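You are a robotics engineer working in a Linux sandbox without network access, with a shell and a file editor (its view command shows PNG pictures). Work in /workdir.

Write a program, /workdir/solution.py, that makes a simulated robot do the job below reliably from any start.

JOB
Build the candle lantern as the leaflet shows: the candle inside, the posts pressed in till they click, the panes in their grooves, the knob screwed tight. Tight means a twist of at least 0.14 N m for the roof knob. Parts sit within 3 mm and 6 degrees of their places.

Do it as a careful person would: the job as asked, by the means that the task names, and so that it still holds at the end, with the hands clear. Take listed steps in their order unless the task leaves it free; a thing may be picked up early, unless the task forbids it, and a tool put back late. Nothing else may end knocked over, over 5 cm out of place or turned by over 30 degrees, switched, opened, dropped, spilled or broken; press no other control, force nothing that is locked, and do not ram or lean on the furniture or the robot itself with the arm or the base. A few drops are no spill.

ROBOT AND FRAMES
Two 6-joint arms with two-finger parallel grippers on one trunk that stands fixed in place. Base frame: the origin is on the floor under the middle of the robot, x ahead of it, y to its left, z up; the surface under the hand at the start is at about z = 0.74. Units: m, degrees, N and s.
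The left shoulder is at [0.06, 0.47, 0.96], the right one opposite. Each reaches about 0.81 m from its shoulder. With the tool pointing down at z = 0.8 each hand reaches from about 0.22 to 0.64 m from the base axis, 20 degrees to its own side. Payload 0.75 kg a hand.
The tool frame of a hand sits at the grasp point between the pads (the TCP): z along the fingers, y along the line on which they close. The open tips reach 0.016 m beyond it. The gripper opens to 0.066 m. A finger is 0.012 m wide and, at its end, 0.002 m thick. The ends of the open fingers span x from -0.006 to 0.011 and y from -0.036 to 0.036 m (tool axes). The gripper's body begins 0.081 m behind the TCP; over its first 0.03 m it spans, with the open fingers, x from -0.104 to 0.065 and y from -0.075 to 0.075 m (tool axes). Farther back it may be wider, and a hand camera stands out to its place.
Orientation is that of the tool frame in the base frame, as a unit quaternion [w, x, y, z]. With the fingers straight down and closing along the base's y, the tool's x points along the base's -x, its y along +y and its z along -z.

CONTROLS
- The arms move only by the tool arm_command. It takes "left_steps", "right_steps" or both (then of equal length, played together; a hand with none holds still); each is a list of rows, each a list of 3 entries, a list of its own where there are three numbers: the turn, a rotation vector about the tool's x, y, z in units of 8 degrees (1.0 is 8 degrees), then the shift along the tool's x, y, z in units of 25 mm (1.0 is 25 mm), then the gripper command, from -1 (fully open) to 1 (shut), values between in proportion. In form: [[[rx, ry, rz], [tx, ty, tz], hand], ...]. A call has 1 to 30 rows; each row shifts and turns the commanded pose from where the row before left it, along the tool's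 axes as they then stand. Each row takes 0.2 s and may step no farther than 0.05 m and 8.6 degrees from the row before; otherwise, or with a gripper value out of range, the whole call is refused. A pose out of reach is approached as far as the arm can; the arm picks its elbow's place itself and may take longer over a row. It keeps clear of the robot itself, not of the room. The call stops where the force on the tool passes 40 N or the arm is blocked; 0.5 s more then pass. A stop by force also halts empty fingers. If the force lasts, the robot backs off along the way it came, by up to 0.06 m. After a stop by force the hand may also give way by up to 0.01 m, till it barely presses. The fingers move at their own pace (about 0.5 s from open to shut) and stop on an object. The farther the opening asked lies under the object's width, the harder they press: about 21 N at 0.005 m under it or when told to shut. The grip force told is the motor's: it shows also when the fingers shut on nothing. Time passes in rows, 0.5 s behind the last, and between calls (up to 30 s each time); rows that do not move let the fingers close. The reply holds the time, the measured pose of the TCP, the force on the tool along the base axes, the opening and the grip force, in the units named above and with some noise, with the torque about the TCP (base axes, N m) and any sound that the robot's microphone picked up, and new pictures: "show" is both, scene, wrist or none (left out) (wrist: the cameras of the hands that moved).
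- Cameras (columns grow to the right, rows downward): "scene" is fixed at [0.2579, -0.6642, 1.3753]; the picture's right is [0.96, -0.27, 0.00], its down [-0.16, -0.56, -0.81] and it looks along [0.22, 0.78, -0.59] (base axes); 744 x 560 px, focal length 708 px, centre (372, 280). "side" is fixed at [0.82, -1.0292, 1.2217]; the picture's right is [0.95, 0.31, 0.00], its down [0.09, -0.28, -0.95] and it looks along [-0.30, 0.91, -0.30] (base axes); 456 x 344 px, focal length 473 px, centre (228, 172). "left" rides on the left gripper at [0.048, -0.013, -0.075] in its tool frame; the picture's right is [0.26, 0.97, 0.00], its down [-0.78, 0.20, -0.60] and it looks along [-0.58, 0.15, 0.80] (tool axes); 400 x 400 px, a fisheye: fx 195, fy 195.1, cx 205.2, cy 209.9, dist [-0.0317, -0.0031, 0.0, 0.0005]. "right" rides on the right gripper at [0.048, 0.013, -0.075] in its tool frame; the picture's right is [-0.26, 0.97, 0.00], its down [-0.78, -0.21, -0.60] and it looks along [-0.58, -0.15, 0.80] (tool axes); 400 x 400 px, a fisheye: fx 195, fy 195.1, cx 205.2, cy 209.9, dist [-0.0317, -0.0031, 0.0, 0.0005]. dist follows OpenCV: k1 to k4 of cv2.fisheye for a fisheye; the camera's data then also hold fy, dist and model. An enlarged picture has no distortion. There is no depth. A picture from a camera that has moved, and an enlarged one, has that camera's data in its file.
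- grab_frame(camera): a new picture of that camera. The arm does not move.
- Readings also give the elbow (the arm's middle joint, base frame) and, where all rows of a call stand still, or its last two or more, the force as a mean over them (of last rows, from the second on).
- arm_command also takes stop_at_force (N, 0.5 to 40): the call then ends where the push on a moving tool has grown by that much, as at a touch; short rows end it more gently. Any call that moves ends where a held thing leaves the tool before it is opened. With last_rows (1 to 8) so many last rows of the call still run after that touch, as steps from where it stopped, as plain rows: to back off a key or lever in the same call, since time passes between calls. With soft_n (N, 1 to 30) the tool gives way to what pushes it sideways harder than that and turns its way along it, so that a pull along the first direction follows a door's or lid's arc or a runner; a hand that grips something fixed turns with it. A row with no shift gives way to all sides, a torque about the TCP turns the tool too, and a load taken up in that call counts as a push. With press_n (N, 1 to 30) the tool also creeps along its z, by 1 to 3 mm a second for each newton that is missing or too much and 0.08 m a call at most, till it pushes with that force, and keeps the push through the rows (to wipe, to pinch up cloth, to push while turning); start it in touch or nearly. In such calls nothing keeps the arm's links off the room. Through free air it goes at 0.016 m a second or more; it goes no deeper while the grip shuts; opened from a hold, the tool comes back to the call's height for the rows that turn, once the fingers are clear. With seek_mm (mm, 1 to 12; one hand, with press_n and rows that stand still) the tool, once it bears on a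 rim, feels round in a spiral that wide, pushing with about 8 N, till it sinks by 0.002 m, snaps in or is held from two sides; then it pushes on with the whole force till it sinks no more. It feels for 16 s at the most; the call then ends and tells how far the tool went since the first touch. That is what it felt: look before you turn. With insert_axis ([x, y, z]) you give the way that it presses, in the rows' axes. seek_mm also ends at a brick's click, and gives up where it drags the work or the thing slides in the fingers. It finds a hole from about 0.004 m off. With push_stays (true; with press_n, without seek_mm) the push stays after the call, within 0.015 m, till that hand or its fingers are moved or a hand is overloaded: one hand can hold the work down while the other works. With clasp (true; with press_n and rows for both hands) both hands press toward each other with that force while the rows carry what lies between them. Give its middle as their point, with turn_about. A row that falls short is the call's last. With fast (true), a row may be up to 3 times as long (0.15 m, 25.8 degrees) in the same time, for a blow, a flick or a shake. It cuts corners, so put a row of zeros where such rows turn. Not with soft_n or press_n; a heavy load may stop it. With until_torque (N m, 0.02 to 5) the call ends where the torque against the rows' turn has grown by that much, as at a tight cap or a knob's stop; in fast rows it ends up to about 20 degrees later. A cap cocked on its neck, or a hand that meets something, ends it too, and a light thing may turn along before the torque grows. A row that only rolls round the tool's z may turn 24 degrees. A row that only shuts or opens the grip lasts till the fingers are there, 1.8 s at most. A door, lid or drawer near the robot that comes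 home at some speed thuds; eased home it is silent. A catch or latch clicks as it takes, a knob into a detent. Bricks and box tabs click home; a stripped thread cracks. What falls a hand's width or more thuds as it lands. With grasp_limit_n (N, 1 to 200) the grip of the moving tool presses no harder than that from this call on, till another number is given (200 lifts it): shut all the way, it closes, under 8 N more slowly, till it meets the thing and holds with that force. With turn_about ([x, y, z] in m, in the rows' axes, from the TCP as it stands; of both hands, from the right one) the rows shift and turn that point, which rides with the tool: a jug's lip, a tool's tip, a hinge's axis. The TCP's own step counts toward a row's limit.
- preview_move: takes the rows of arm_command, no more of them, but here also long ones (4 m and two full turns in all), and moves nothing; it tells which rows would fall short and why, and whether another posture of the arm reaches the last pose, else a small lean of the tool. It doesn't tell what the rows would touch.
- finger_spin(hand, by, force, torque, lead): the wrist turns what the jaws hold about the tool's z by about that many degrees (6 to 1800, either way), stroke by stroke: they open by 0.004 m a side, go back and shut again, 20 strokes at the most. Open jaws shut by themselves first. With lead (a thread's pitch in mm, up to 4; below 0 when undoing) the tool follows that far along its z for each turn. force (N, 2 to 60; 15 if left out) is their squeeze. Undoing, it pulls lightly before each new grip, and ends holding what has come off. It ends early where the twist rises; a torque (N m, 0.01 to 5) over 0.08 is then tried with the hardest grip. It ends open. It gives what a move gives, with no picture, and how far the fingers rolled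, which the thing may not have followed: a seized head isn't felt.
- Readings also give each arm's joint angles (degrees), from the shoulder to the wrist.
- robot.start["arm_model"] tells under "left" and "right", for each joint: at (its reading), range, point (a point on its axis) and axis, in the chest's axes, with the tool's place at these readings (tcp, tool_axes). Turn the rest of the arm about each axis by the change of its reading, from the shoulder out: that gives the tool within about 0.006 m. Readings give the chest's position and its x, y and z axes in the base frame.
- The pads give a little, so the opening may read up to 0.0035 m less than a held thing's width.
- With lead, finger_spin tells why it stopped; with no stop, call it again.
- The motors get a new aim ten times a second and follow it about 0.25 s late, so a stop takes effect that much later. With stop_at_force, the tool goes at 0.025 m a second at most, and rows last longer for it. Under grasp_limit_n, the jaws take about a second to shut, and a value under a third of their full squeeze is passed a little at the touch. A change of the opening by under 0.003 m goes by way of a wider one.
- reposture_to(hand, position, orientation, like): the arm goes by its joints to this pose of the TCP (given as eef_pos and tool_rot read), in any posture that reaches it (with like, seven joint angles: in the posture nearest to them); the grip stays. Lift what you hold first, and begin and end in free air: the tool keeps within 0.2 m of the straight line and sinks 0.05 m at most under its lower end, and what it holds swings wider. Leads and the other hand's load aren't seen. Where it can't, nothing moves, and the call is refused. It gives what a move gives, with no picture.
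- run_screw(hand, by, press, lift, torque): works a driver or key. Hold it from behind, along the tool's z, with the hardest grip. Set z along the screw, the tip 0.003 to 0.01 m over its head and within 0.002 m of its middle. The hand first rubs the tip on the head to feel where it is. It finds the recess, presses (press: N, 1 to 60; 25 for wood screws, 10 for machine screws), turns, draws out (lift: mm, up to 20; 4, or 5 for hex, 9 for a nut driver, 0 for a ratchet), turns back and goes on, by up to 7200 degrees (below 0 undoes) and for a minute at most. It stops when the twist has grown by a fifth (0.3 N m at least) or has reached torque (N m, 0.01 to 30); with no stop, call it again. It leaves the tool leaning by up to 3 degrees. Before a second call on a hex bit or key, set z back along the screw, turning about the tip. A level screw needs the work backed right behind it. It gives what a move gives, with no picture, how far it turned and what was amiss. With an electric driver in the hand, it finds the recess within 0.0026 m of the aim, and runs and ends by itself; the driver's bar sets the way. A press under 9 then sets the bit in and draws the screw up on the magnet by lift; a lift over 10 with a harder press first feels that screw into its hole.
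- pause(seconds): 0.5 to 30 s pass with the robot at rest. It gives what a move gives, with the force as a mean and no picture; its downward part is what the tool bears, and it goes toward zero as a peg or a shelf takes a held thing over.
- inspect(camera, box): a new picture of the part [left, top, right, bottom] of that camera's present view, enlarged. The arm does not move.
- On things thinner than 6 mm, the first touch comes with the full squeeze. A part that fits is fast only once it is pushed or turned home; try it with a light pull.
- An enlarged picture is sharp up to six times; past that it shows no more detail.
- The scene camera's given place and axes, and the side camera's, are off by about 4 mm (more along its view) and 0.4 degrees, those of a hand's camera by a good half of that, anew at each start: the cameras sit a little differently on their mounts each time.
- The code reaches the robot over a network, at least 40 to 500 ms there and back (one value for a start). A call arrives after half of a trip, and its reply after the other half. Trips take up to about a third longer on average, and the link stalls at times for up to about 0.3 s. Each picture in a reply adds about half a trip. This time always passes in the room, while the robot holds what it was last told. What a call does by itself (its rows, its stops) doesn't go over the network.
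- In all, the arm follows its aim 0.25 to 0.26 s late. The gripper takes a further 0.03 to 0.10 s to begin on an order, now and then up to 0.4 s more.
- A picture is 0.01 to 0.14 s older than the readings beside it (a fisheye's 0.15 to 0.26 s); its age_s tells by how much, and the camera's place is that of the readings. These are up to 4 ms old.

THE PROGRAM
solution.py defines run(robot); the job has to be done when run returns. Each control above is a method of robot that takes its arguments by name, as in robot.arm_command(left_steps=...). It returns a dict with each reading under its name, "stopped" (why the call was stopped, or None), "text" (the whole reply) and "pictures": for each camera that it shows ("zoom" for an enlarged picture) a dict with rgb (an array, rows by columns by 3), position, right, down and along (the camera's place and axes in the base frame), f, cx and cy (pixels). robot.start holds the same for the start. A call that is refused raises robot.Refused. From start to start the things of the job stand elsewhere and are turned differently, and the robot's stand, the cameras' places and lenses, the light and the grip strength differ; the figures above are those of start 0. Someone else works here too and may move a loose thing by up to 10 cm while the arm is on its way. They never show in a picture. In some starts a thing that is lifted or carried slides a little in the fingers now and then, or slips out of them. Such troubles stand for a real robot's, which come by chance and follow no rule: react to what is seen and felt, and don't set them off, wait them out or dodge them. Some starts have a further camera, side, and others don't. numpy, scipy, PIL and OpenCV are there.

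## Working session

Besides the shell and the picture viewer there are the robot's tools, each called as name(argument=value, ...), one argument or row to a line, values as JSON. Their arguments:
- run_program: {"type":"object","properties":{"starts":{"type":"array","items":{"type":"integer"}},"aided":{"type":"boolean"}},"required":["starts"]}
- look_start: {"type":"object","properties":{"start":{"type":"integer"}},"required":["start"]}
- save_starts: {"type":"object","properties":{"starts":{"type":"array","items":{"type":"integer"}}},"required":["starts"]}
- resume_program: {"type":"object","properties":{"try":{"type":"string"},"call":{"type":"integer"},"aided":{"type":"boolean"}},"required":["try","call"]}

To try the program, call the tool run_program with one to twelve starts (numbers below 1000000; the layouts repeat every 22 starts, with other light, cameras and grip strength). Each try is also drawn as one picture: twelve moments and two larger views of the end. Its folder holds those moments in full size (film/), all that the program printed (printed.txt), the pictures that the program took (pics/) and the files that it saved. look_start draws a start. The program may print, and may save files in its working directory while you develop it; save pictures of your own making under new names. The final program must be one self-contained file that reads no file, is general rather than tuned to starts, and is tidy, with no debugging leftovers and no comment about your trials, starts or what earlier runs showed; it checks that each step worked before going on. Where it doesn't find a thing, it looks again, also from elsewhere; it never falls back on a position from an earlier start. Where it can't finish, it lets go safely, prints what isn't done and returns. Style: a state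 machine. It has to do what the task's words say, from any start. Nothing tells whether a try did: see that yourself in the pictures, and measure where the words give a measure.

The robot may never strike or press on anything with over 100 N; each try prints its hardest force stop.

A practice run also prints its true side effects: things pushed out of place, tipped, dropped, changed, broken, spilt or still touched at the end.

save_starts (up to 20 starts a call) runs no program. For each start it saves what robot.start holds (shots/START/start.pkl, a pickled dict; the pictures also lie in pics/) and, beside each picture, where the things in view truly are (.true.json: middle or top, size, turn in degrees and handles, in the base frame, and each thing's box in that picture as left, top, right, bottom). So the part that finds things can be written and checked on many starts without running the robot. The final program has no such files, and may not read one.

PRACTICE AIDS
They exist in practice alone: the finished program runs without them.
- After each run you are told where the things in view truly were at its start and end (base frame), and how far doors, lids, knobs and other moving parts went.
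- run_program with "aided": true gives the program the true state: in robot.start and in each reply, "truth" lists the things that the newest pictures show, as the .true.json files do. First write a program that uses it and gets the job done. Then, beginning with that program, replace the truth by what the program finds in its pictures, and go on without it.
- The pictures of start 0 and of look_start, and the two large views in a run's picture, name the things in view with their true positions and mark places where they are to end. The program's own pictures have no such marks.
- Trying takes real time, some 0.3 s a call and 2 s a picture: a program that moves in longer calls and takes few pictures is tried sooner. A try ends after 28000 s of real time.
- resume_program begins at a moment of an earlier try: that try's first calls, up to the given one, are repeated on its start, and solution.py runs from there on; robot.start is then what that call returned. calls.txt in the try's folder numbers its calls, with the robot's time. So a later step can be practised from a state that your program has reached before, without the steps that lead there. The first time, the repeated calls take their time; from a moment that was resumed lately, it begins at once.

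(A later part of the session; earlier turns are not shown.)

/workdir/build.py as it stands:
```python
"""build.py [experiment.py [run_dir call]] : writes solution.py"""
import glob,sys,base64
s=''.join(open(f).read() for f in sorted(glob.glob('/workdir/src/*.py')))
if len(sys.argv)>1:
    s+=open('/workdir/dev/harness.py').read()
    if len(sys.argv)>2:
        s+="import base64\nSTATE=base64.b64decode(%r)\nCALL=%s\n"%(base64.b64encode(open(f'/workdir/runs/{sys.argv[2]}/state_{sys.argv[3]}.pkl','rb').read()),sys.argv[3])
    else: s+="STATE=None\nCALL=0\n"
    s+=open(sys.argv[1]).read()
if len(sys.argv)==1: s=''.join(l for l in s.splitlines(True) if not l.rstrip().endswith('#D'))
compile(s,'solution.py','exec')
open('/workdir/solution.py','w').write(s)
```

View /workdir/tmp/a.png

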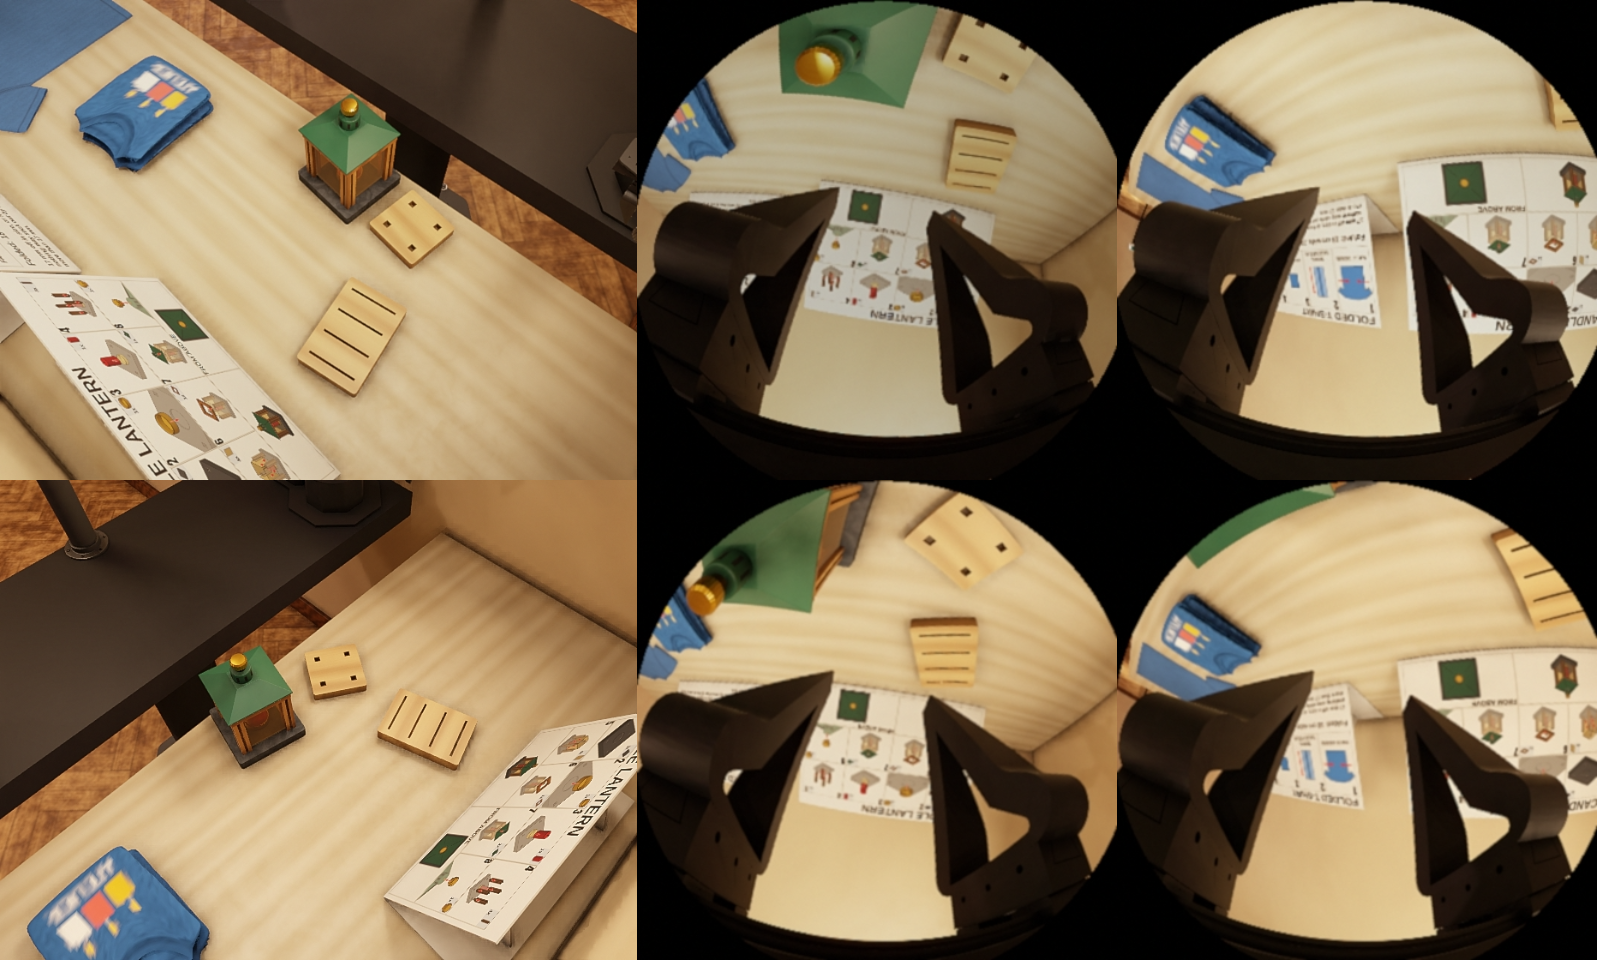

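```bash
cd /workdir && cat dev/y2.py && python3 build.py dev/y2.py
```

```text
(no output)
```

run_program(
  starts=[266,278,279,280,281,282,283,284,285,286,287,288],
)

```text
start 266: the program ran to its end; ended at 1943 s after 1032 calls; force stops 0; side effects: none; picture: runs/053_start266/film.png
truly, at the start (base frame, m): lantern base middle [0.442, 0.034, 0.752], turned 68.0 degrees; candle socket middle [0.299, -0.071, 0.748], turned 113.0 degrees; red pillar candle middle [0.295, -0.246, 0.771], turned -87.0 degrees; amber glass pane middle [0.532, 0.209, 0.796], turned -76.0 degrees; amber glass pane middle [0.574, 0.219, 0.796], turned -76.0 degrees; amber glass pane middle [0.613, 0.228, 0.796], turned -76.0 degrees; amber glass pane middle [0.649, 0.237, 0.796], turned -76.0 degrees; top frame middle [0.464, -0.138, 0.746], turned -1.0 degrees; lantern roof middle [0.615, -0.168, 0.772], turned -163.0 degrees; lantern post middle [0.3, 0.224, 0.809], turned -65.0 degrees; lantern post middle [0.325, 0.169, 0.809], turned -65.0 degrees; lantern post middle [0.355, 0.249, 0.809], turned -65.0 degrees; lantern post middle [0.38, 0.195, 0.809], turned -65.0 degrees; roof knob middle [0.645, 0.032, 0.751], turned -47.0 degrees; post rack middle [0.34, 0.209, 0.75], turned -65.0 degrees; pane rack middle [0.592, 0.223, 0.752], turned -76.0 degrees
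truly, at the end (base frame, m): lantern base middle [0.38, 0.066, 0.752], turned 98.0 degrees; candle socket middle [0.38, 0.067, 0.768], turned -148.0 degrees; red pillar candle middle [0.31, -0.243, 0.771], turned -91.0 degrees; amber glass pane middle [0.532, 0.209, 0.796], turned -76.0 degrees; amber glass pane middle [0.574, 0.219, 0.796], turned -76.0 degrees; amber glass pane middle [0.613, 0.228, 0.796], turned -76.0 degrees; amber glass pane middle [0.649, 0.237, 0.796], turned -76.0 degrees; top frame middle [0.464, -0.138, 0.746], turned -1.0 degrees; lantern roof middle [0.615, -0.168, 0.772], turned -163.0 degrees; lantern post middle [0.3, 0.224, 0.809], turned -65.0 degrees; lantern post middle [0.325, 0.169, 0.809], turned -65.0 degrees; lantern post middle [0.355, 0.249, 0.809], turned -65.0 degrees; lantern post middle [0.38, 0.195, 0.809], turned -65.0 degrees; roof knob middle [0.645, 0.032, 0.751], turned -47.0 degrees; post rack middle [0.34, 0.209, 0.75], turned -65.0 degrees; blue t-shirt middle [0.528, -0.8, 0.742], its own corners (two of the hem, then the upper outer ends) [[0.297, -0.967, 0.742], [0.297, -0.634, 0.742], [0.643, -0.548, 0.743], [0.643, -1.052, 0.743]], the middle of its top edge [0.731, -0.8, 0.742], 100% lying open
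retry: candle 7
retry: candle 8
insert: the candle does not go in
not done: candle, post, post, post, post, pane, pane, pane, pane, frame, roof, knob
END filled 1 calls 1032 t 1943.0 cpu 124

start 278: the program ran to its end; ended at 1347 s after 604 calls; force stops 0; side effects: none; picture: runs/053_start278/film.png
truly, at the start (base frame, m): lantern base middle [0.484, 0.031, 0.752], turned -77.0 degrees; candle socket middle [0.296, -0.21, 0.748], turned -68.0 degrees; red pillar candle middle [0.326, 0.07, 0.771], turned -125.0 degrees; amber glass pane middle [0.527, 0.183, 0.796], turned -78.0 degrees; amber glass pane middle [0.568, 0.192, 0.796], turned -78.0 degrees; amber glass pane middle [0.608, 0.2, 0.796], turned -78.0 degrees; amber glass pane middle [0.644, 0.208, 0.796], turned -78.0 degrees; top frame middle [0.439, -0.159, 0.746], turned -96.0 degrees; lantern roof middle [0.601, -0.168, 0.772], turned 175.0 degrees; lantern post middle [0.342, 0.221, 0.809], turned -54.0 degrees; lantern post middle [0.377, 0.172, 0.809], turned -54.0 degrees; lantern post middle [0.39, 0.256, 0.809], turned -54.0 degrees; lantern post middle [0.425, 0.208, 0.809], turned -54.0 degrees; roof knob middle [0.662, 0.094, 0.751], turned -39.0 degrees; post rack middle [0.383, 0.214, 0.75], turned -54.0 degrees; pane rack middle [0.587, 0.196, 0.752], turned -78.0 degrees
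truly, at the end (base frame, m): lantern base middle [0.349, 0.04, 0.752], turned -92.0 degrees; candle socket middle [0.35, 0.041, 0.768], turned -156.0 degrees; red pillar candle middle [0.349, 0.04, 0.794], turned -76.0 degrees; amber glass pane middle [0.348, -0.005, 0.814], turned -2.0 degrees; amber glass pane middle [0.393, 0.039, 0.814], turned -92.0 degrees; amber glass pane middle [0.306, 0.042, 0.814], turned -92.0 degrees; amber glass pane middle [0.351, 0.084, 0.814], turned -2.0 degrees; top frame middle [0.349, 0.041, 0.872], turned -2.0 degrees; lantern roof middle [0.348, 0.041, 0.903], turned 178.0 degrees; lantern post middle [0.392, -0.005, 0.814], turned -92.0 degrees; lantern post middle [0.395, 0.083, 0.814], turned -2.0 degrees; lantern post middle [0.304, -0.002, 0.814], turned -92.0 degrees; lantern post middle [0.307, 0.086, 0.814], turned -92.0 degrees; roof knob middle [0.348, 0.041, 0.938], turned 116.0 degrees; post rack middle [0.38, 0.217, 0.75], turned -54.0 degrees; blue t-shirt middle [0.529, -0.8, 0.742], its own corners (two of the hem, then the upper outer ends) [[0.297, -0.966, 0.742], [0.297, -0.633, 0.742], [0.643, -0.547, 0.743], [0.644, -1.052, 0.743]], the middle of its top edge [0.731, -0.8, 0.742], 100% lying open
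carry: the right arm stopped in row 8 (right hand): the held thing left the tool
END filled 13 calls 604 t 1346.6 cpu 107

start 279: the program ran to its end; ended at 1377 s after 680 calls; force stops 0; side effects: none; picture: runs/053_start279/film.png
truly, at the start (base frame, m): lantern base middle [0.487, 0.008, 0.752], turned -6.0 degrees; candle socket middle [0.359, -0.126, 0.748], turned 61.0 degrees; red pillar candle middle [0.353, 0.025, 0.771], turned -36.0 degrees; amber glass pane middle [0.545, 0.164, 0.796], turned -96.0 degrees; amber glass pane middle [0.587, 0.159, 0.796], turned -96.0 degrees; amber glass pane middle [0.627, 0.155, 0.796], turned -96.0 degrees; amber glass pane middle [0.664, 0.151, 0.796], turned -96.0 degrees; top frame middle [0.48, -0.166, 0.746], turned -81.0 degrees; lantern roof middle [0.657, -0.184, 0.772], turned -160.0 degrees; lantern post middle [0.412, 0.232, 0.809], turned -80.0 degrees; lantern post middle [0.423, 0.173, 0.809], turned -80.0 degrees; lantern post middle [0.471, 0.242, 0.809], turned -80.0 degrees; lantern post middle [0.482, 0.183, 0.809], turned -80.0 degrees; roof knob middle [0.342, 0.121, 0.751], turned 146.0 degrees; post rack middle [0.447, 0.208, 0.75], turned -80.0 degrees; pane rack middle [0.606, 0.157, 0.752], turned -96.0 degrees
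truly, at the end (base frame, m): lantern base middle [0.373, 0.058, 0.752], turned -6.0 degrees; candle socket middle [0.373, 0.058, 0.768], turned 137.0 degrees; red pillar candle middle [0.374, 0.057, 0.794], turned -52.0 degrees; amber glass pane middle [0.369, 0.014, 0.814], turned -6.0 degrees; amber glass pane middle [0.417, 0.052, 0.814], turned -96.0 degrees; amber glass pane middle [0.33, 0.063, 0.814], turned -97.0 degrees; amber glass pane middle [0.379, 0.101, 0.814], turned -7.0 degrees; top frame middle [0.374, 0.057, 0.872], turned -7.0 degrees; lantern roof middle [0.373, 0.057, 0.903], turned -97.0 degrees; lantern post middle [0.412, 0.009, 0.814], turned 173.0 degrees; lantern post middle [0.325, 0.019, 0.814], turned -96.0 degrees; lantern post middle [0.422, 0.097, 0.814], turned -96.0 degrees; lantern post middle [0.334, 0.107, 0.814], turned 174.0 degrees; roof knob middle [0.373, 0.057, 0.938], turned 178.0 degrees; post rack middle [0.412, 0.207, 0.75], turned -87.0 degrees
fetch: the candle is not where it was
retry: frame 1
retry: frame 2
END filled 13 calls 680 t 1376.8 cpu 103

start 280: the program ran to its end; ended at 1670 s after 725 calls; force stops 0; side effects: none; picture: runs/053_start280/film.png
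truly, at the start (base frame, m): lantern base middle [0.559, 0.033, 0.752], turned -40.0 degrees; candle socket middle [0.355, -0.005, 0.748], turned -70.0 degrees; red pillar candle middle [0.335, -0.24, 0.771], turned -7.0 degrees; amber glass pane middle [0.47, 0.221, 0.796], turned -87.0 degrees; amber glass pane middle [0.512, 0.223, 0.796], turned -87.0 degrees; amber glass pane middle [0.552, 0.225, 0.796], turned -87.0 degrees; amber glass pane middle [0.589, 0.227, 0.796], turned -87.0 degrees; top frame middle [0.458, -0.154, 0.746], turned 103.0 degrees; lantern roof middle [0.597, -0.14, 0.772], turned -90.0 degrees; lantern post middle [0.343, 0.167, 0.809], turned -125.0 degrees; lantern post middle [0.308, 0.118, 0.809], turned -125.0 degrees; lantern post middle [0.392, 0.132, 0.809], turned -125.0 degrees; lantern post middle [0.357, 0.083, 0.809], turned -125.0 degrees; roof knob middle [0.68, 0.317, 0.751], turned 0.0 degrees; post rack middle [0.35, 0.125, 0.75], turned -125.0 degrees; pane rack middle [0.531, 0.224, 0.752], turned -87.0 degrees
truly, at the end (base frame, m): lantern base middle [0.333, -0.015, 0.752], turned -15.0 degrees; candle socket middle [0.333, -0.015, 0.768], turned -77.0 degrees; red pillar candle middle [0.332, -0.015, 0.794], turned -68.0 degrees; amber glass pane middle [0.345, 0.026, 0.814], turned -15.0 degrees; amber glass pane middle [0.322, -0.058, 0.814], turned -15.0 degrees; amber glass pane middle [0.376, -0.026, 0.814], turned -105.0 degrees; amber glass pane middle [0.29, -0.005, 0.814], turned -105.0 degrees; top frame middle [0.333, -0.015, 0.872], turned 165.0 degrees; lantern roof middle [0.332, -0.014, 0.903], turned -104.0 degrees; lantern post middle [0.364, -0.069, 0.814], turned -105.0 degrees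; lantern post middle [0.279, -0.047, 0.814], turned 165.0 degrees; lantern post middle [0.387, 0.016, 0.814], turned -105.0 degrees; lantern post middle [0.302, 0.038, 0.814], turned -105.0 degrees; roof knob middle [0.332, -0.014, 0.938], turned 117.0 degrees; blue t-shirt middle [0.529, -0.8, 0.742], its own corners (two of the hem, then the upper outer ends) [[0.297, -0.966, 0.742], [0.297, -0.633, 0.742], [0.643, -0.547, 0.743], [0.644, -1.052, 0.743]], the middle of its top edge [0.731, -0.8, 0.742], 100% lying open; post rack middle [0.344, 0.164, 0.75], turned -117.0 degrees
fetch: the candle is not where it was
retry: pane 1
retry: pane 2
fetch: the right arm stopped in row 10 (right hand): the held thing left the tool
END filled 13 calls 725 t 1670.0 cpu 140

start 281: the program ran to its end; ended at 1127 s after 563 calls; force stops 0; side effects: none; picture: runs/053_start281/film.png
truly, at the start (base frame, m): lantern base middle [0.447, 0.016, 0.752], turned -98.0 degrees; candle socket middle [0.315, 0.024, 0.748], turned -34.0 degrees; red pillar candle middle [0.3, -0.053, 0.771], turned -44.0 degrees; amber glass pane middle [0.516, 0.21, 0.796], turned -65.0 degrees; amber glass pane middle [0.554, 0.228, 0.796], turned -65.0 degrees; amber glass pane middle [0.591, 0.245, 0.796], turned -65.0 degrees; amber glass pane middle [0.624, 0.26, 0.796], turned -65.0 degrees; top frame middle [0.35, -0.185, 0.746], turned 112.0 degrees; lantern roof middle [0.515, -0.178, 0.772], turned -100.0 degrees; lantern post middle [0.316, 0.253, 0.809], turned -84.0 degrees; lantern post middle [0.323, 0.193, 0.809], turned -84.0 degrees; lantern post middle [0.376, 0.259, 0.809], turned -84.0 degrees; lantern post middle [0.382, 0.2, 0.809], turned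 -84.0 degrees; roof knob middle [0.614, 0.107, 0.751], turned 46.0 degrees; post rack middle [0.349, 0.226, 0.75], turned -84.0 degrees; pane rack middle [0.571, 0.236, 0.752], turned -65.0 degrees
truly, at the end (base frame, m): lantern base middle [0.414, 0.088, 0.752], turned -72.0 degrees; candle socket middle [0.414, 0.088, 0.768], turned -23.0 degrees; red pillar candle middle [0.415, 0.088, 0.794], turned -40.0 degrees; amber glass pane middle [0.427, 0.046, 0.814], turned 18.0 degrees; amber glass pane middle [0.456, 0.101, 0.814], turned -72.0 degrees; amber glass pane middle [0.372, 0.074, 0.814], turned -72.0 degrees; amber glass pane middle [0.401, 0.129, 0.814], turned 18.0 degrees; top frame middle [0.413, 0.088, 0.872], turned 108.0 degrees; lantern roof middle [0.412, 0.089, 0.903], turned 18.0 degrees; lantern post middle [0.469, 0.059, 0.814], turned -162.0 degrees; lantern post middle [0.443, 0.143, 0.814], turned -72.0 degrees; lantern post middle [0.385, 0.033, 0.814], turned -162.0 degrees; lantern post middle [0.359, 0.116, 0.814], turned -162.0 degrees; roof knob middle [0.412, 0.089, 0.938], turned 157.0 degrees; post rack middle [0.346, 0.229, 0.75], turned -83.0 degrees; blue t-shirt middle [0.528, -0.8, 0.742], its own corners (two of the hem, then the upper outer ends) [[0.297, -0.967, 0.742], [0.297, -0.634, 0.742], [0.643, -0.548, 0.743], [0.643, -1.052, 0.743]], the middle of its top edge [0.731, -0.8, 0.742], 100% lying open
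retry: roof 1
END filled 13 calls 563 t 1126.5 cpu 87

start 282: the program ran to its end; ended at 1174 s after 602 calls; force stops 0; side effects: none; picture: runs/053_start282/film.png
truly, at the start (base frame, m): lantern base middle [0.495, 0.024, 0.752], turned 111.0 degrees; candle socket middle [0.309, 0.053, 0.748], turned -160.0 degrees; red pillar candle middle [0.302, -0.157, 0.771], turned -30.0 degrees; amber glass pane middle [0.502, 0.271, 0.796], turned -119.0 degrees; amber glass pane middle [0.539, 0.25, 0.796], turned -119.0 degrees; amber glass pane middle [0.574, 0.231, 0.796], turned -119.0 degrees; amber glass pane middle [0.607, 0.213, 0.796], turned -119.0 degrees; top frame middle [0.425, -0.145, 0.746], turned -79.0 degrees; lantern roof middle [0.584, -0.148, 0.772], turned 92.0 degrees; lantern post middle [0.326, 0.272, 0.809], turned -91.0 degrees; lantern post middle [0.325, 0.212, 0.809], turned -91.0 degrees; lantern post middle [0.386, 0.27, 0.809], turned -91.0 degrees; lantern post middle [0.385, 0.21, 0.809], turned -91.0 degrees; roof knob middle [0.287, -0.014, 0.751], turned 74.0 degrees; post rack middle [0.355, 0.241, 0.75], turned -91.0 degrees; pane rack middle [0.555, 0.241, 0.752], turned -119.0 degrees
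truly, at the end (base frame, m): lantern base middle [0.417, 0.091, 0.752], turned 110.0 degrees; candle socket middle [0.417, 0.091, 0.768], turned -142.0 degrees; red pillar candle middle [0.417, 0.091, 0.794], turned -73.0 degrees; amber glass pane middle [0.432, 0.049, 0.814], turned -160.0 degrees; amber glass pane middle [0.458, 0.106, 0.814], turned 110.0 degrees; amber glass pane middle [0.376, 0.076, 0.814], turned 110.0 degrees; amber glass pane middle [0.402, 0.132, 0.814], turned -160.0 degrees; top frame middle [0.418, 0.092, 0.872], turned -160.0 degrees; lantern roof middle [0.418, 0.092, 0.903], turned 110.0 degrees; lantern post middle [0.474, 0.065, 0.814], turned -160.0 degrees; lantern post middle [0.391, 0.035, 0.814], turned -160.0 degrees; lantern post middle [0.444, 0.148, 0.814], turned -160.0 degrees; lantern post middle [0.361, 0.117, 0.814], turned -159.0 degrees; roof knob middle [0.418, 0.092, 0.938], turned -168.0 degrees; post rack middle [0.354, 0.243, 0.75], turned -91.0 degrees; blue t-shirt middle [0.529, -0.8, 0.742], its own corners (two of the hem, then the upper outer ends) [[0.297, -0.966, 0.742], [0.297, -0.633, 0.742], [0.643, -0.547, 0.743], [0.644, -1.052, 0.743]], the middle of its top edge [0.731, -0.8, 0.742], 100% lying open
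retry: post 1
carry: the left arm stopped in row 12 (left hand): the held thing left the tool
END filled 13 calls 602 t 1174.1 cpu 106

start 283: the program ran to its end; ended at 1298 s after 625 calls; force stops 0; side effects: none; picture: runs/053_start283/film.png
truly, at the start (base frame, m): lantern base middle [0.528, 0.041, 0.752], turned 94.0 degrees; candle socket middle [0.341, -0.195, 0.748], turned 142.0 degrees; red pillar candle middle [0.573, -0.237, 0.771], turned 85.0 degrees; amber glass pane middle [0.482, 0.213, 0.796], turned -66.0 degrees; amber glass pane middle [0.521, 0.23, 0.796], turned -66.0 degrees; amber glass pane middle [0.558, 0.246, 0.796], turned -66.0 degrees; amber glass pane middle [0.592, 0.261, 0.796], turned -66.0 degrees; top frame middle [0.452, -0.136, 0.746], turned -86.0 degrees; lantern roof middle [0.592, -0.133, 0.772], turned -86.0 degrees; lantern post middle [0.297, 0.141, 0.809], turned -72.0 degrees; lantern post middle [0.316, 0.084, 0.809], turned -72.0 degrees; lantern post middle [0.355, 0.159, 0.809], turned -72.0 degrees; lantern post middle [0.373, 0.102, 0.809], turned -72.0 degrees; roof knob middle [0.308, 0.004, 0.751], turned -161.0 degrees; post rack middle [0.335, 0.121, 0.75], turned -72.0 degrees; pane rack middle [0.538, 0.237, 0.752], turned -66.0 degrees
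truly, at the end (base frame, m): lantern base middle [0.333, 0.005, 0.752], turned 91.0 degrees; candle socket middle [0.333, 0.006, 0.768], turned 139.0 degrees; red pillar candle middle [0.333, 0.006, 0.794], turned 131.0 degrees; amber glass pane middle [0.334, -0.04, 0.814], turned 1.0 degrees; amber glass pane middle [0.378, 0.005, 0.814], turned -89.0 degrees; amber glass pane middle [0.289, 0.005, 0.814], turned -89.0 degrees; amber glass pane middle [0.333, 0.048, 0.814], turned 1.0 degrees; top frame middle [0.333, 0.005, 0.872], turned 0.0 degrees; lantern roof middle [0.333, 0.005, 0.903], turned -91.0 degrees; lantern post middle [0.378, -0.038, 0.814], turned -89.0 degrees; lantern post middle [0.377, 0.05, 0.814], turned -90.0 degrees; lantern post middle [0.29, -0.04, 0.814], turned -89.0 degrees; lantern post middle [0.289, 0.048, 0.814], turned -89.0 degrees; roof knob middle [0.333, 0.005, 0.938], turned -9.0 degrees; blue t-shirt middle [0.528, -0.8, 0.742], its own corners (two of the hem, then the upper outer ends) [[0.297, -0.967, 0.742], [0.297, -0.634, 0.742], [0.643, -0.548, 0.743], [0.643, -1.052, 0.743]], the middle of its top edge [0.731, -0.8, 0.742], 100% lying open; post rack middle [0.337, 0.158, 0.75], turned -79.0 degrees
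fetch: the hand does not get to the frame
retry: frame 1
END filled 13 calls 625 t 1298.2 cpu 105

start 284: the program ran to its end; ended at 1358 s after 576 calls; force stops 0; side effects: none; picture: runs/053_start284/film.png
truly, at the start (base frame, m): lantern base middle [0.497, 0.022, 0.752], turned 105.0 degrees; candle socket middle [0.346, -0.041, 0.748], turned 33.0 degrees; red pillar candle middle [0.356, 0.037, 0.771], turned 129.0 degrees; amber glass pane middle [0.488, 0.193, 0.796], turned -82.0 degrees; amber glass pane middle [0.531, 0.199, 0.796], turned -82.0 degrees; amber glass pane middle [0.57, 0.205, 0.796], turned -82.0 degrees; amber glass pane middle [0.607, 0.21, 0.796], turned -82.0 degrees; top frame middle [0.409, -0.184, 0.746], turned 35.0 degrees; lantern roof middle [0.587, -0.158, 0.772], turned -48.0 degrees; lantern post middle [0.323, 0.203, 0.809], turned -93.0 degrees; lantern post middle [0.32, 0.144, 0.809], turned -93.0 degrees; lantern post middle [0.383, 0.201, 0.809], turned -93.0 degrees; lantern post middle [0.38, 0.141, 0.809], turned -93.0 degrees; roof knob middle [0.614, 0.0, 0.751], turned 70.0 degrees; post rack middle [0.352, 0.172, 0.75], turned -93.0 degrees; pane rack middle [0.549, 0.202, 0.752], turned -82.0 degrees
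truly, at the end (base frame, m): lantern base middle [0.338, 0.016, 0.752], turned 86.0 degrees; candle socket middle [0.338, 0.016, 0.768], turned 85.0 degrees; red pillar candle middle [0.339, 0.016, 0.794], turned 38.0 degrees; amber glass pane middle [0.335, -0.028, 0.814], turned -4.0 degrees; amber glass pane middle [0.382, 0.012, 0.814], turned -94.0 degrees; amber glass pane middle [0.294, 0.019, 0.814], turned -94.0 degrees; amber glass pane middle [0.341, 0.06, 0.814], turned -4.0 degrees; top frame middle [0.337, 0.017, 0.872], turned 86.0 degrees; lantern roof middle [0.337, 0.017, 0.903], turned -4.0 degrees; lantern post middle [0.379, -0.031, 0.814], turned 176.0 degrees; lantern post middle [0.291, -0.025, 0.814], turned 176.0 degrees; lantern post middle [0.385, 0.057, 0.814], turned -94.0 degrees; lantern post middle [0.297, 0.063, 0.814], turned 176.0 degrees; roof knob middle [0.337, 0.017, 0.938], turned 163.0 degrees; post rack middle [0.35, 0.175, 0.75], turned -94.0 degrees
retry: post 1
END filled 13 calls 576 t 1357.6 cpu 103

start 285: the program ran to its end; ended at 2078 s after 1149 calls; force stops 0; side effects: none; picture: runs/053_start285/film.png
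truly, at the start (base frame, m): lantern base middle [0.633, -0.087, 0.752], turned 166.0 degrees; candle socket middle [0.424, 0.13, 0.748], turned 162.0 degrees; red pillar candle middle [0.332, 0.039, 0.771], turned 107.0 degrees; amber glass pane middle [0.529, 0.279, 0.796], turned -98.0 degrees; amber glass pane middle [0.571, 0.273, 0.796], turned -98.0 degrees; amber glass pane middle [0.611, 0.267, 0.796], turned -98.0 degrees; amber glass pane middle [0.648, 0.262, 0.796], turned -98.0 degrees; top frame middle [0.455, -0.115, 0.746], turned -9.0 degrees; lantern roof middle [0.58, 0.095, 0.772], turned -111.0 degrees; lantern post middle [0.402, 0.311, 0.809], turned -116.0 degrees; lantern post middle [0.376, 0.257, 0.809], turned -116.0 degrees; lantern post middle [0.456, 0.285, 0.809], turned -116.0 degrees; lantern post middle [0.429, 0.231, 0.809], turned -116.0 degrees; roof knob middle [0.704, 0.235, 0.751], turned -3.0 degrees; post rack middle [0.416, 0.271, 0.75], turned -116.0 degrees; pane rack middle [0.59, 0.27, 0.752], turned -98.0 degrees
truly, at the end (base frame, m): lantern base middle [0.387, 0.059, 0.752], turned 163.0 degrees; candle socket middle [0.387, 0.059, 0.768], turned -179.0 degrees; red pillar candle middle [0.387, 0.058, 0.794], turned 111.0 degrees; amber glass pane middle [0.429, 0.046, 0.814], turned -107.0 degrees; amber glass pane middle [0.374, 0.016, 0.814], turned -17.0 degrees; amber glass pane middle [0.4, 0.101, 0.814], turned -17.0 degrees; amber glass pane middle [0.345, 0.072, 0.814], turned -107.0 degrees; top frame middle [0.386, 0.06, 0.872], turned -107.0 degrees; lantern roof middle [0.385, 0.061, 0.903], turned -107.0 degrees; lantern post middle [0.416, 0.004, 0.814], turned -107.0 degrees; lantern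 post middle [0.441, 0.088, 0.814], turned -107.0 degrees; lantern post middle [0.332, 0.03, 0.814], turned -107.0 degrees; lantern post middle [0.357, 0.114, 0.814], turned -107.0 degrees; roof knob middle [0.385, 0.061, 0.938], turned 75.0 degrees; post rack middle [0.411, 0.273, 0.75], turned -115.0 degrees; blue t-shirt middle [0.578, -0.75, 0.742], its own corners (two of the hem, then the upper outer ends) [[0.347, -0.917, 0.742], [0.347, -0.584, 0.742], [0.693, -0.498, 0.743], [0.693, -1.002, 0.743]], the middle of its top edge [0.781, -0.75, 0.742], 100% lying open
audit: the frame is out of its seat
retry: frame 1
retry: frame 2
retry: frame 3
END filled 13 calls 1149 t 2077.5 cpu 151

start 286: the program ran to its end; ended at 1343 s after 630 calls; force stops 0; side effects: none; picture: runs/053_start286/film.png
truly, at the start (base frame, m): lantern base middle [0.436, 0.013, 0.752], turned -84.0 degrees; candle socket middle [0.302, -0.066, 0.748], turned 42.0 degrees; red pillar candle middle [0.311, 0.079, 0.771], turned 78.0 degrees; amber glass pane middle [0.499, 0.182, 0.796], turned -95.0 degrees; amber glass pane middle [0.542, 0.178, 0.796], turned -95.0 degrees; amber glass pane middle [0.582, 0.174, 0.796], turned -95.0 degrees; amber glass pane middle [0.619, 0.171, 0.796], turned -95.0 degrees; top frame middle [0.432, -0.177, 0.746], turned 41.0 degrees; lantern roof middle [0.618, -0.126, 0.772], turned -75.0 degrees; lantern post middle [0.308, 0.251, 0.809], turned -101.0 degrees; lantern post middle [0.296, 0.192, 0.809], turned -101.0 degrees; lantern post middle [0.366, 0.24, 0.809], turned -101.0 degrees; lantern post middle [0.355, 0.181, 0.809], turned -101.0 degrees; roof knob middle [0.561, 0.072, 0.751], turned -149.0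 degrees; post rack middle [0.331, 0.216, 0.75], turned -101.0 degrees; pane rack middle [0.56, 0.176, 0.752], turned -95.0 degrees
truly, at the end (base frame, m): lantern base middle [0.392, 0.069, 0.752], turned -73.0 degrees; candle socket middle [0.391, 0.069, 0.768], turned 88.0 degrees; red pillar candle middle [0.392, 0.069, 0.794], turned 113.0 degrees; amber glass pane middle [0.404, 0.027, 0.814], turned 17.0 degrees; amber glass pane middle [0.434, 0.082, 0.814], turned -73.0 degrees; amber glass pane middle [0.35, 0.056, 0.814], turned -73.0 degrees; amber glass pane middle [0.379, 0.111, 0.814], turned 17.0 degrees; top frame middle [0.392, 0.069, 0.872], turned -164.0 degrees; lantern roof middle [0.391, 0.069, 0.903], turned -75.0 degrees; lantern post middle [0.446, 0.04, 0.814], turned -73.0 degrees; lantern post middle [0.362, 0.015, 0.814], turned -163.0 degrees; lantern post middle [0.421, 0.124, 0.814], turned -163.0 degrees; lantern post middle [0.337, 0.099, 0.814], turned -163.0 degrees; roof knob middle [0.391, 0.069, 0.938], turned -24.0 degrees; post rack middle [0.329, 0.217, 0.75], turned -102.0 degrees; blue t-shirt middle [0.528, -0.8, 0.742], its own corners (two of the hem, then the upper outer ends) [[0.297, -0.967, 0.742], [0.297, -0.634, 0.742], [0.643, -0.548, 0.743], [0.643, -1.052, 0.743]], the middle of its top edge [0.731, -0.8, 0.742], 100% lying open
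fetch: the candle is not where it was
carry: the right arm stopped in row 5 (right hand): the held thing left the tool
fetch: the roof has left the fingers
END filled 13 calls 630 t 1343.1 cpu 130

start 287: the program ran to its end; ended at 1274 s after 629 calls; force stops 0; side effects: none; picture: runs/053_start287/film.png
truly, at the start (base frame, m): lantern base middle [0.493, 0.012, 0.752], turned -91.0 degrees; candle socket middle [0.364, -0.02, 0.748], turned -167.0 degrees; red pillar candle middle [0.356, -0.191, 0.771], turned 20.0 degrees; amber glass pane middle [0.48, 0.235, 0.796], turned -71.0 degrees; amber glass pane middle [0.521, 0.249, 0.796], turned -71.0 degrees; amber glass pane middle [0.559, 0.262, 0.796], turned -71.0 degrees; amber glass pane middle [0.594, 0.274, 0.796], turned -71.0 degrees; top frame middle [0.461, -0.156, 0.746], turned 84.0 degrees; lantern roof middle [0.597, -0.14, 0.772], turned -90.0 degrees; lantern post middle [0.308, 0.21, 0.809], turned -81.0 degrees; lantern post middle [0.318, 0.151, 0.809], turned -81.0 degrees; lantern post middle [0.368, 0.219, 0.809], turned -81.0 degrees; lantern post middle [0.377, 0.16, 0.809], turned -81.0 degrees; roof knob middle [0.65, -0.037, 0.751], turned -57.0 degrees; post rack middle [0.343, 0.185, 0.75], turned -81.0 degrees; pane rack middle [0.538, 0.255, 0.752], turned -71.0 degrees
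truly, at the end (base frame, m): lantern base middle [0.338, 0.034, 0.752], turned -90.0 degrees; candle socket middle [0.339, 0.035, 0.768], turned -110.0 degrees; red pillar candle middle [0.339, 0.036, 0.794], turned 88.0 degrees; amber glass pane middle [0.338, -0.009, 0.814], turned 0.0 degrees; amber glass pane middle [0.382, 0.035, 0.814], turned -90.0 degrees; amber glass pane middle [0.294, 0.035, 0.814], turned -90.0 degrees; amber glass pane middle [0.338, 0.079, 0.814], turned 0.0 degrees; top frame middle [0.338, 0.035, 0.872], turned 90.0 degrees; lantern roof middle [0.337, 0.036, 0.903], turned -90.0 degrees; lantern post middle [0.383, -0.009, 0.814], turned -90.0 degrees; lantern post middle [0.382, 0.079, 0.814], turned -89.0 degrees; lantern post middle [0.295, -0.01, 0.814], turned -89.0 degrees; lantern post middle [0.294, 0.078, 0.814], turned -90.0 degrees; roof knob middle [0.337, 0.036, 0.938], turned 51.0 degrees; blue t-shirt middle [0.528, -0.8, 0.742], its own corners (two of the hem, then the upper outer ends) [[0.297, -0.967, 0.742], [0.297, -0.634, 0.742], [0.643, -0.548, 0.743], [0.643, -1.052, 0.743]], the middle of its top edge [0.731, -0.8, 0.742], 100% lying open; post rack middle [0.34, 0.188, 0.75], turned -81.0 degrees
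carry: the right arm stopped in row 9 (right hand): the held thing left the tool
END filled 13 calls 629 t 1274.1 cpu 103

start 288: the program ran to its end; ended at 1124 s after 551 calls; force stops 0; side effects: none; picture: runs/053_start288/film.png
truly, at the start (base frame, m): lantern base middle [0.442, 0.034, 0.752], turned 68.0 degrees; candle socket middle [0.299, -0.071, 0.748], turned 113.0 degrees; red pillar candle middle [0.295, -0.246, 0.771], turned -87.0 degrees; amber glass pane middle [0.532, 0.209, 0.796], turned -76.0 degrees; amber glass pane middle [0.574, 0.219, 0.796], turned -76.0 degrees; amber glass pane middle [0.613, 0.228, 0.796], turned -76.0 degrees; amber glass pane middle [0.649, 0.237, 0.796], turned -76.0 degrees; top frame middle [0.464, -0.138, 0.746], turned -1.0 degrees; lantern roof middle [0.615, -0.168, 0.772], turned -163.0 degrees; lantern post middle [0.3, 0.224, 0.809], turned -65.0 degrees; lantern post middle [0.325, 0.169, 0.809], turned -65.0 degrees; lantern post middle [0.355, 0.249, 0.809], turned -65.0 degrees; lantern post middle [0.38, 0.195, 0.809], turned -65.0 degrees; roof knob middle [0.645, 0.032, 0.751], turned -47.0 degrees; post rack middle [0.34, 0.209, 0.75], turned -65.0 degrees; pane rack middle [0.592, 0.223, 0.752], turned -76.0 degrees
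truly, at the end (base frame, m): lantern base middle [0.382, 0.065, 0.752], turned 97.0 degrees; candle socket middle [0.383, 0.064, 0.768], turned -155.0 degrees; red pillar candle middle [0.383, 0.064, 0.794], turned -158.0 degrees; amber glass pane middle [0.388, 0.021, 0.814], turned 8.0 degrees; amber glass pane middle [0.426, 0.071, 0.814], turned -83.0 degrees; amber glass pane middle [0.338, 0.059, 0.814], turned -83.0 degrees; amber glass pane middle [0.376, 0.109, 0.814], turned 7.0 degrees; top frame middle [0.383, 0.065, 0.872], turned 97.0 degrees; lantern roof middle [0.383, 0.066, 0.903], turned -83.0 degrees; lantern post middle [0.431, 0.027, 0.814], turned -82.0 degrees; lantern post middle [0.42, 0.114, 0.814], turned -82.0 degrees; lantern post middle [0.344, 0.015, 0.814], turned -83.0 degrees; lantern post middle [0.333, 0.103, 0.814], turned -82.0 degrees; roof knob middle [0.705, 0.073, 0.751], turned -43.0 degrees; post rack middle [0.339, 0.21, 0.75], turned -65.0 degrees; blue t-shirt middle [0.528, -0.8, 0.742], its own corners (two of the hem, then the upper outer ends) [[0.297, -0.967, 0.742], [0.297, -0.634, 0.742], [0.643, -0.548, 0.743], [0.643, -1.052, 0.743]], the middle of its top edge [0.731, -0.8, 0.742], 100% lying open
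decide: no way found to go on with the knob
decide: no way found to go on with the knob
decide: no way found to go on with the knob
not done: knob
END filled 12 calls 551 t 1124.2 cpu 119
```

```bash
cd /workdir; grep -n "" runs/053_start266/log.txt | sed -n '34,125p' | cut -c1-200
```

```text
34:right [ 0.6 -0.  -0.3 -1.5  0.1  2.3  0.3  0.3  0.7 -0.1  0.1  0.  -0.4  1.3 -2.2  0.1 -0.2 -0.1]
35:  edge 0.249 0.82 0.27
36:== state 48 decide t=151.6 cpu=66
37:-- drag #48 t=151.6
38:  drag base [-62.2322  25.3799  30.    ] merit 0.97 left [0.0 44.9 36.5] yaw 0.0 lean [0. 0.]
39:  track base 0.99 0.8 178 [0.93 0.52 0.07] [-0.03 -0.02  0.08]
40:  other frame 0.67 142
41:  other post rack 0.64 14
42:  pinch base miss [-0.1  0.8 -0.5] opening 44.4
43:    haul 10 [-5.5 -0.7 -0.2] [0. 0. 0.] 6 [ 12.3 -11.3   0.6] 43.6
44:    haul 9 [-8.2 -0.9 -0.1] [-1.5 -0.2  0. ] 6.0 [ 12.9 -13.2  -0.8] 43.1
45:    haul 8 [-7.4 -2.4 -0.2] [-3.8 -0.5  0. ] 6.0 [ 13.6 -12.8  -0.1] 42.8
46:    haul 7 [-7.  -3.2 -0.1] [-5.9 -1.1  0. ] 6.0 [11.7 -8.4  0.3] 42.0
47:    haul 6 [-7.7 -4.  -0.1] [-7.9 -2.   0. ] 6.0 [ 14.  -10.1  -0.3] 42.0
48:    haul 5 [-8.1 -4.2  0.1] [-10.   -3.1   0. ] 6.0 [13.5 -9.4  0.4] 42.0
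49:    haul 4 [-8.8 -3.7  0.2] [-12.3  -4.3   0. ] 6.0 [16.  -8.6  0.1] 42.0
50:    haul 3 [-6.7 -3.5  0.3] [-14.8  -5.4   0. ] 6.0 [14.6 -8.2  0.4] 42.0
51:    haul 2 [-4.7 -2.5  0.2] [-16.7  -6.3   0. ] 6.0 [15.2 -6.8  0.8] 42.0
52:    haul 1 [-3.5 -1.   0.2] [-18.  -7.   0.] 6.0 [14.2 -7.8  0. ] 42.0
53:  track base 0.99 0.76 175 [ 4.38 -1.09  0.14] [-0.03 -0.02 -0.25]
54:  dragged, off [-0.6986  7.1217 -0.4847]
55:== state 69 decide t=207.2 cpu=69
56:-- fetch #69 t=207.2
57:  plan socket seat 0.77 left [297.9 -67.6 764.8] yaw -75.5 lean [  4.9 -19. ] -> [375.4 65.8 784.8] yaw 18.2 lean [18.6  6.1]
58:  track socket 0.8 0.76 139 [-1.06  0.75 -0.05] [-0.   0.   3.7]
59:  other base 0.71 49
60:  other frame 0.69 51
61:  other candle 0.7 141
62:    settle 2 [-0.5  0.3 -1.3] [-66. -33.  63.  -4.  39.   7.] [ 0.02  1.49 -0.01  0.26  0.09  0.03] [-0.2  0.5 -0.8]
63:  pinch socket miss [ 0.4 -0.6 -1.5] opening 44.6
64:  hold 0.77 0.72 129 [-0.4   0.2   0.44] [-0.05 -0.21  0.02] 44.6
65:   slid? 0.79 0.72 [-0.7   0.43  1.83] [-0.09 -1.22  0.02]
66:-- carry #77 t=220.6
67:   #78 arm_command: stopped in row 18 (left hand): the held thing left the tool; the commanded pose is now the measured one
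68:carry: the left arm stopped in row 18 (left hand): the held thing left the tool; the commanded pose is now the measured one
69:== state 78 recover t=225.3 cpu=70
70:  review base 0.7 1222 [-0.48  0.   -0.14] [ 0.01 -0.04 -0.07]
71:  review frame 0.7 1705 [-0.12  0.18 -0.36] [ 0.   -0.01 -0.02]
72:  review roof 0.66 1792 [ 0.06  0.15 -0.44] [-0.   -0.    0.11]
73:  review post rack 0.64 2024 [ 0.03  0.82 -0.32] [-0.03 -0.04 -0.01]
74:  review pane rack 0.55 1665 [ 0.75  0.07 -0.29] [-0.02 -0.06  0.07]
75:  review candle 0.8 167 [-0.06  0.16 -0.01] [ 0. -0.  0.]
76:  review knob 0.56 637 [ 0.01  0.09 -0.22] [ 0. -0. -0.]
77:  search socket 0.76/0.35 [346.2 -64.1 739.9] yaw -0.0 lean [-0.  0.]
78:  seek socket 0.14 435 [ 5.05 -0.36 -5.79] [-0.51  3.59 -2.18]
79:  seek socket 0.34 390 [-0.57 -0.89 -9.6 ] [-6.48  5.2   0.06]
80:  find socket [(0.76, None), (0.14, None), (0.34, 'base')]
81:== state 97 decide t=266.1 cpu=73
82:-- fetch #97 t=266.1
83:  plan socket seat 0.73 right [346.9 -68.1 764.8] yaw 100.0 lean [-3.4 19.3] -> [377.2 63.2 784.8] yaw 58.1 lean [10.4 16.6]
84:  track socket 0.7 0.69 149 [ 0.22 -0.07 -0.01] [-0.01 -0.   -0.02]
85:  pinch socket miss [-0.6  0.2  0.5] opening 44.8
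86:  hold 0.51 0.77 134 [ 1.07  0.8  -0.34] [-0.03  0.16 -0.  ] 44.8
87:   slid? 0.53 0.77 [ 1.28  1.07 -1.13] [ 0.01  0.78 -0.02]
88:-- carry #104 t=280.6
89:-- align #105 t=286.2
90:  track base 0.97 0.72 149 [-0.62  0.49  0.55] [ 0.    0.   -0.02]
91:  hold 0.74 0.74 135 [1.61 0.03 0.02] [ 0.01 -0.39 -0.01] 44.8
92:   slid? 0.79 0.75 [ 1.48 -0.03  0.81] [ 0.01 -1.73 -0.  ]
93:    settle 2 [1.9 1.2 5. ] [ 59. -27.  49.   1.  49.  -1.] [-0.04  0.35  0.82  0.32  0.15 -0.21] [ 6.1 10.3 -2. ]
94:    settle 3 [0.7 1.6 3.3] [ 59. -27.  49.   1.  49.  -0.] [-0.03  0.44  0.93  0.24  0.13 -0.13] [ 3.6  6.  -2.9]
95:  track base 0.98 0.75 164 [-0.2   0.08  0.22] [-0.01  0.01 -0.03]
96:  hold 0.62 0.72 135 [ 1.78 -0.04 -0.05] [-0.03 -0.43  0.01] 44.8
97:   slid? 0.74 0.72 [ 1.45 -0.1   1.4 ] [-0.02 -2.16  0.  ]
98:    settle 2 [ 0.1 -0.  -1.1] [ 59. -26.  48.   1.  49.  -0.] [-0.    0.34  0.86  0.24  0.13 -0.1 ] [-2.1 -4.1 -2.5]
99:  aligned 0.04 [ 0.13 -0.01 -1.07] off [-0.1  -0.08 11.07] [-0.03  0.01 -0.19]
100:-- insert #112 t=294.6
101:  lower 0.0 push None: [-0.33  2.33  5.3 ] [ 0.48  0.07 -0.02] [-3.8 -5.7  1.5] 44.8
102:  lower 0.0 push 6: [-0.47  3.56  2.73] [ 0.88  0.23 -0.19] [ 3.6  4.8 13.6] 45.0
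103:retry: socket 1
104:-- align #115 t=300.8
105:  track base 0.98 0.74 164 [-0.58 -0.19  0.17] [-0.01  0.03  0.07]
106:  hold 0.46 0.68 135 [ 1.58 -0.45 -0.39] [-0.12 -0.42  0.05] 45.0
107:   slid? 0.72 0.7 [ 1.52 -0.37  1.14] [-0.08 -3.18  0.03]
108:  easiest 1 (np.float64(0.8127766798979906), 0)
109:  track base 0.99 0.74 166 [ 1.31 -0.05  0.35] [-0.02 -0.01  0.01]
110:  hold 0.73 0.71 139 [-0.23  0.19 -0.4 ] [-0.07  0.1   0.02] 45.0
111:   slid? 0.72 0.71 [-0.35  0.29  0.16] [ 0.02 -0.4  -0.02]
112:    settle 2 [-0.8 -0.8 -0.4] [ 59. -24.  44.   1.  54.  -1.] [-0.06  0.35  0.63  0.22  0.07 -0.21] [ 3.9  7.1 -0.9]
113:    settle 3 [-0.2 -0.2  0.2] [ 59. -24.  44.   1.  54.  -1.] [-0.06  0.36  0.61  0.24  0.06 -0.25] [-2.8 -4.5 -1.2]
114:  aligned 1.13 [-0.18 -0.19  0.19] off [0.   0.26 9.81] [0.01 0.08 0.09]
115:-- insert #121 t=308.4
116:  lower 0.0 push None: [ 0.87 -0.03  0.13] [ 0.05 -0.14 -0.07] [-3.6 -4.7 -0.9] 44.6
117:  lower 0.0 push 6: [ 0.3   0.13 -1.21] [-0.29  0.01 -0.37] [-4.3 -8.1  8.2] 45.0
118:  lower -5.0 push 6: [ 0.36  1.54 -1.26] [ 0.37  0.18 -0.39] [-2.1 -4.2 15.4] 45.0
119:-- release #124 t=315.0
120:  track base 0.99 0.74 189 [-1.19  0.86  0.2 ] [0.01 0.01 0.  ]
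121:  seated 0.6 121 [-0.58  0.74 -0.45] [ 0.13  1.66 -0.  ] match 0.81
122:== state 128 decide t=319.6 cpu=76
123:-- fetch #128 t=319.6
124:  plan candle seat 0.72 right [294.5 -245.9 778.9] yaw -29.5 lean [17.1 -9.7] -> [378.0 64.6 801.9] yaw 58.1 lean [10.4 16.6]
125:  track candle 0.89 0.74 161 [ 1.2  -0.76 -0.16] [-0.01 -0.02 -0.22]
```

```bash
cd /workdir && grep -n "" runs/053_start288/log.txt | grep -i "knob" | cut -c1-200 | head -30; echo; grep -n "" runs/053_start287/log.txt | grep -i "knob" | cut -c1-200 | head -20
```

```text
16:  search knob 0.55/0.36 [641.6 17.7 740.0] yaw -0.0 lean [-0. -0.]
17:  find knob [(0.55, None)]
29:  search knob 0.65/0.38 [643.9 33.3 739.6] yaw 0.1 lean [-0.  0.]
30:  seek knob 0.51 2232 [ 1.61 14.75 -5.49] [12.66 -4.72 -0.75]
31:  find knob [(0.65, None), (0.62, None)]
32:  supports {'base': 0.98, 'frame': 0.97, 'roof': 0.91, 'post rack': 0.91, 'pane rack': 0.9, 'candle': 0.72, 'socket': 0.89, 'knob': 0.86}
408:  plan knob table 0.2 left [638.4 37.6 761.4] yaw -39.5 lean [ 31.3 -25.8] -> [532.4 320.4 761.4] yaw -89.5 lean [  0.3 -40.5]
409:  track knob 0.89 0.57 109 [1.15 0.24 0.  ] [-0. -0.  0.]
413:  pinch knob miss [-1.6  0.4 -1.3] opening 25.9
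422:  search knob 0.45/0.32 [702.4 74.6 739.7] yaw -0.0 lean [-0. -0.]
423:  search knob 0.46/0.45 [708.2 71.8 739.8] yaw -2.6 lean [-0. -0.]
424:  seek knob 0.12 602 [-4.7  -1.63  6.64] [11.29 13.97  0.23]
425:  seek knob 0.08 384 [ 3.48 -3.96 -2.41] [4.78 4.66 0.03]
426:  find knob [(0.45, None), (0.46, None), (0.12, None), (0.12, None)]
434:examine: no way found to set the knob upright
439:  review knob 0.42 547 [ 4.74  2.92 -0.04] [-0.    0.01 -7.96]
448:decide: no way found to go on with the knob
453:  review knob 0.4 648 [ 6.31 -5.   -0.34] [ 0.   -0.   -0.64]
456:decide: no way found to go on with the knob
461:  review knob 0.41 628 [-0.07 -0.33 -0.33] [ 0.   -0.   -0.02]
464:decide: no way found to go on with the knob
469:  review knob 0.42 787 [-0.16  0.37 -0.44] [ 0.   -0.   -0.02]
472:decide: no way found to go on with the knob
477:  review knob 0.38 737 [-0.74  0.07 -0.36] [ 0.   -0.   -0.05]
480:decide: no way found to go on with the knob
484:not done: knob

16:  search knob 0.59/0.42 [654.5 -32.8 740.0] yaw -0.0 lean [-0.  0.]
17:  find knob [(0.59, None)]
29:  search knob 0.65/0.37 [652.4 -38.4 739.6] yaw -0.0 lean [-0.  0.]
30:  seek knob 0.59 2276 [ 0.93 -0.72 -1.04] [-2.77 -1.35  4.65]
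31:  find knob [(0.65, None), (0.59, None)]
32:  supports {'base': 0.95, 'frame': 0.97, 'roof': 0.87, 'post rack': 0.92, 'pane rack': 0.93, 'candle': 0.92, 'socket': 0.6, 'knob': 0.85}
115:  review knob 0.56 771 [-0.01 -0.26 -0.14] [-0.    0.   -0.22]
475:  plan knob table 0.14 right [644.7 -43.0 761.9] yaw 29.2 lean [38.3 21.4] -> [493.9 -35.1 761.9] yaw 79.2 lean [ 8.2 43.1]
476:  track knob 0.85 0.54 109 [0.92 1.19 0.  ] [-0.   -0.01  0.  ]
479:  pinch knob miss [-0.2  1.2  0.5] opening 26.3
490:  track knob 0.89 0.6 110 [-1.72  0.45 -0.05] [-0.   -0.01 -0.  ]
493:  plan knob table 0.31 left [494.1 -22.4 760.6] yaw -90.8 lean [ -0.5 -36.8] -> [455.6 98.6 760.6] yaw -90.8 lean [ -0.5 -36.8]
494:  track knob 0.95 0.57 102 [-0.24 -0.52  0.  ] [ 0.  0. -0.]
499:  pinch knob miss [-1.2 -0.8  1.8] opening 26.1
509:  track knob 0.86 0.58 105 [-0.81 -3.22 -0.01] [ 0. -0.  0.]
512:  plan knob seat 0.26 left [457.4 90.8 762.5] yaw 0.0 lean [0. 0.] -> [341.0 33.5 948.5] yaw -90.0 lean [0. 0.]
513:  track knob 0.91 0.63 105 [0.23 0.6  0.02] [-0. -0.  0.]
519:  pinch knob miss [0.3 0.6 0.6] opening 26.1
534:  knob 0.95 0.63 100 [0.06 0.13 5.14] [-0.01 -0.1  -0.  ]
540:  knob 0.97 0.62 104 [0.03 0.12 4.75] [ 0.02 -0.13 -0.  ]
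```

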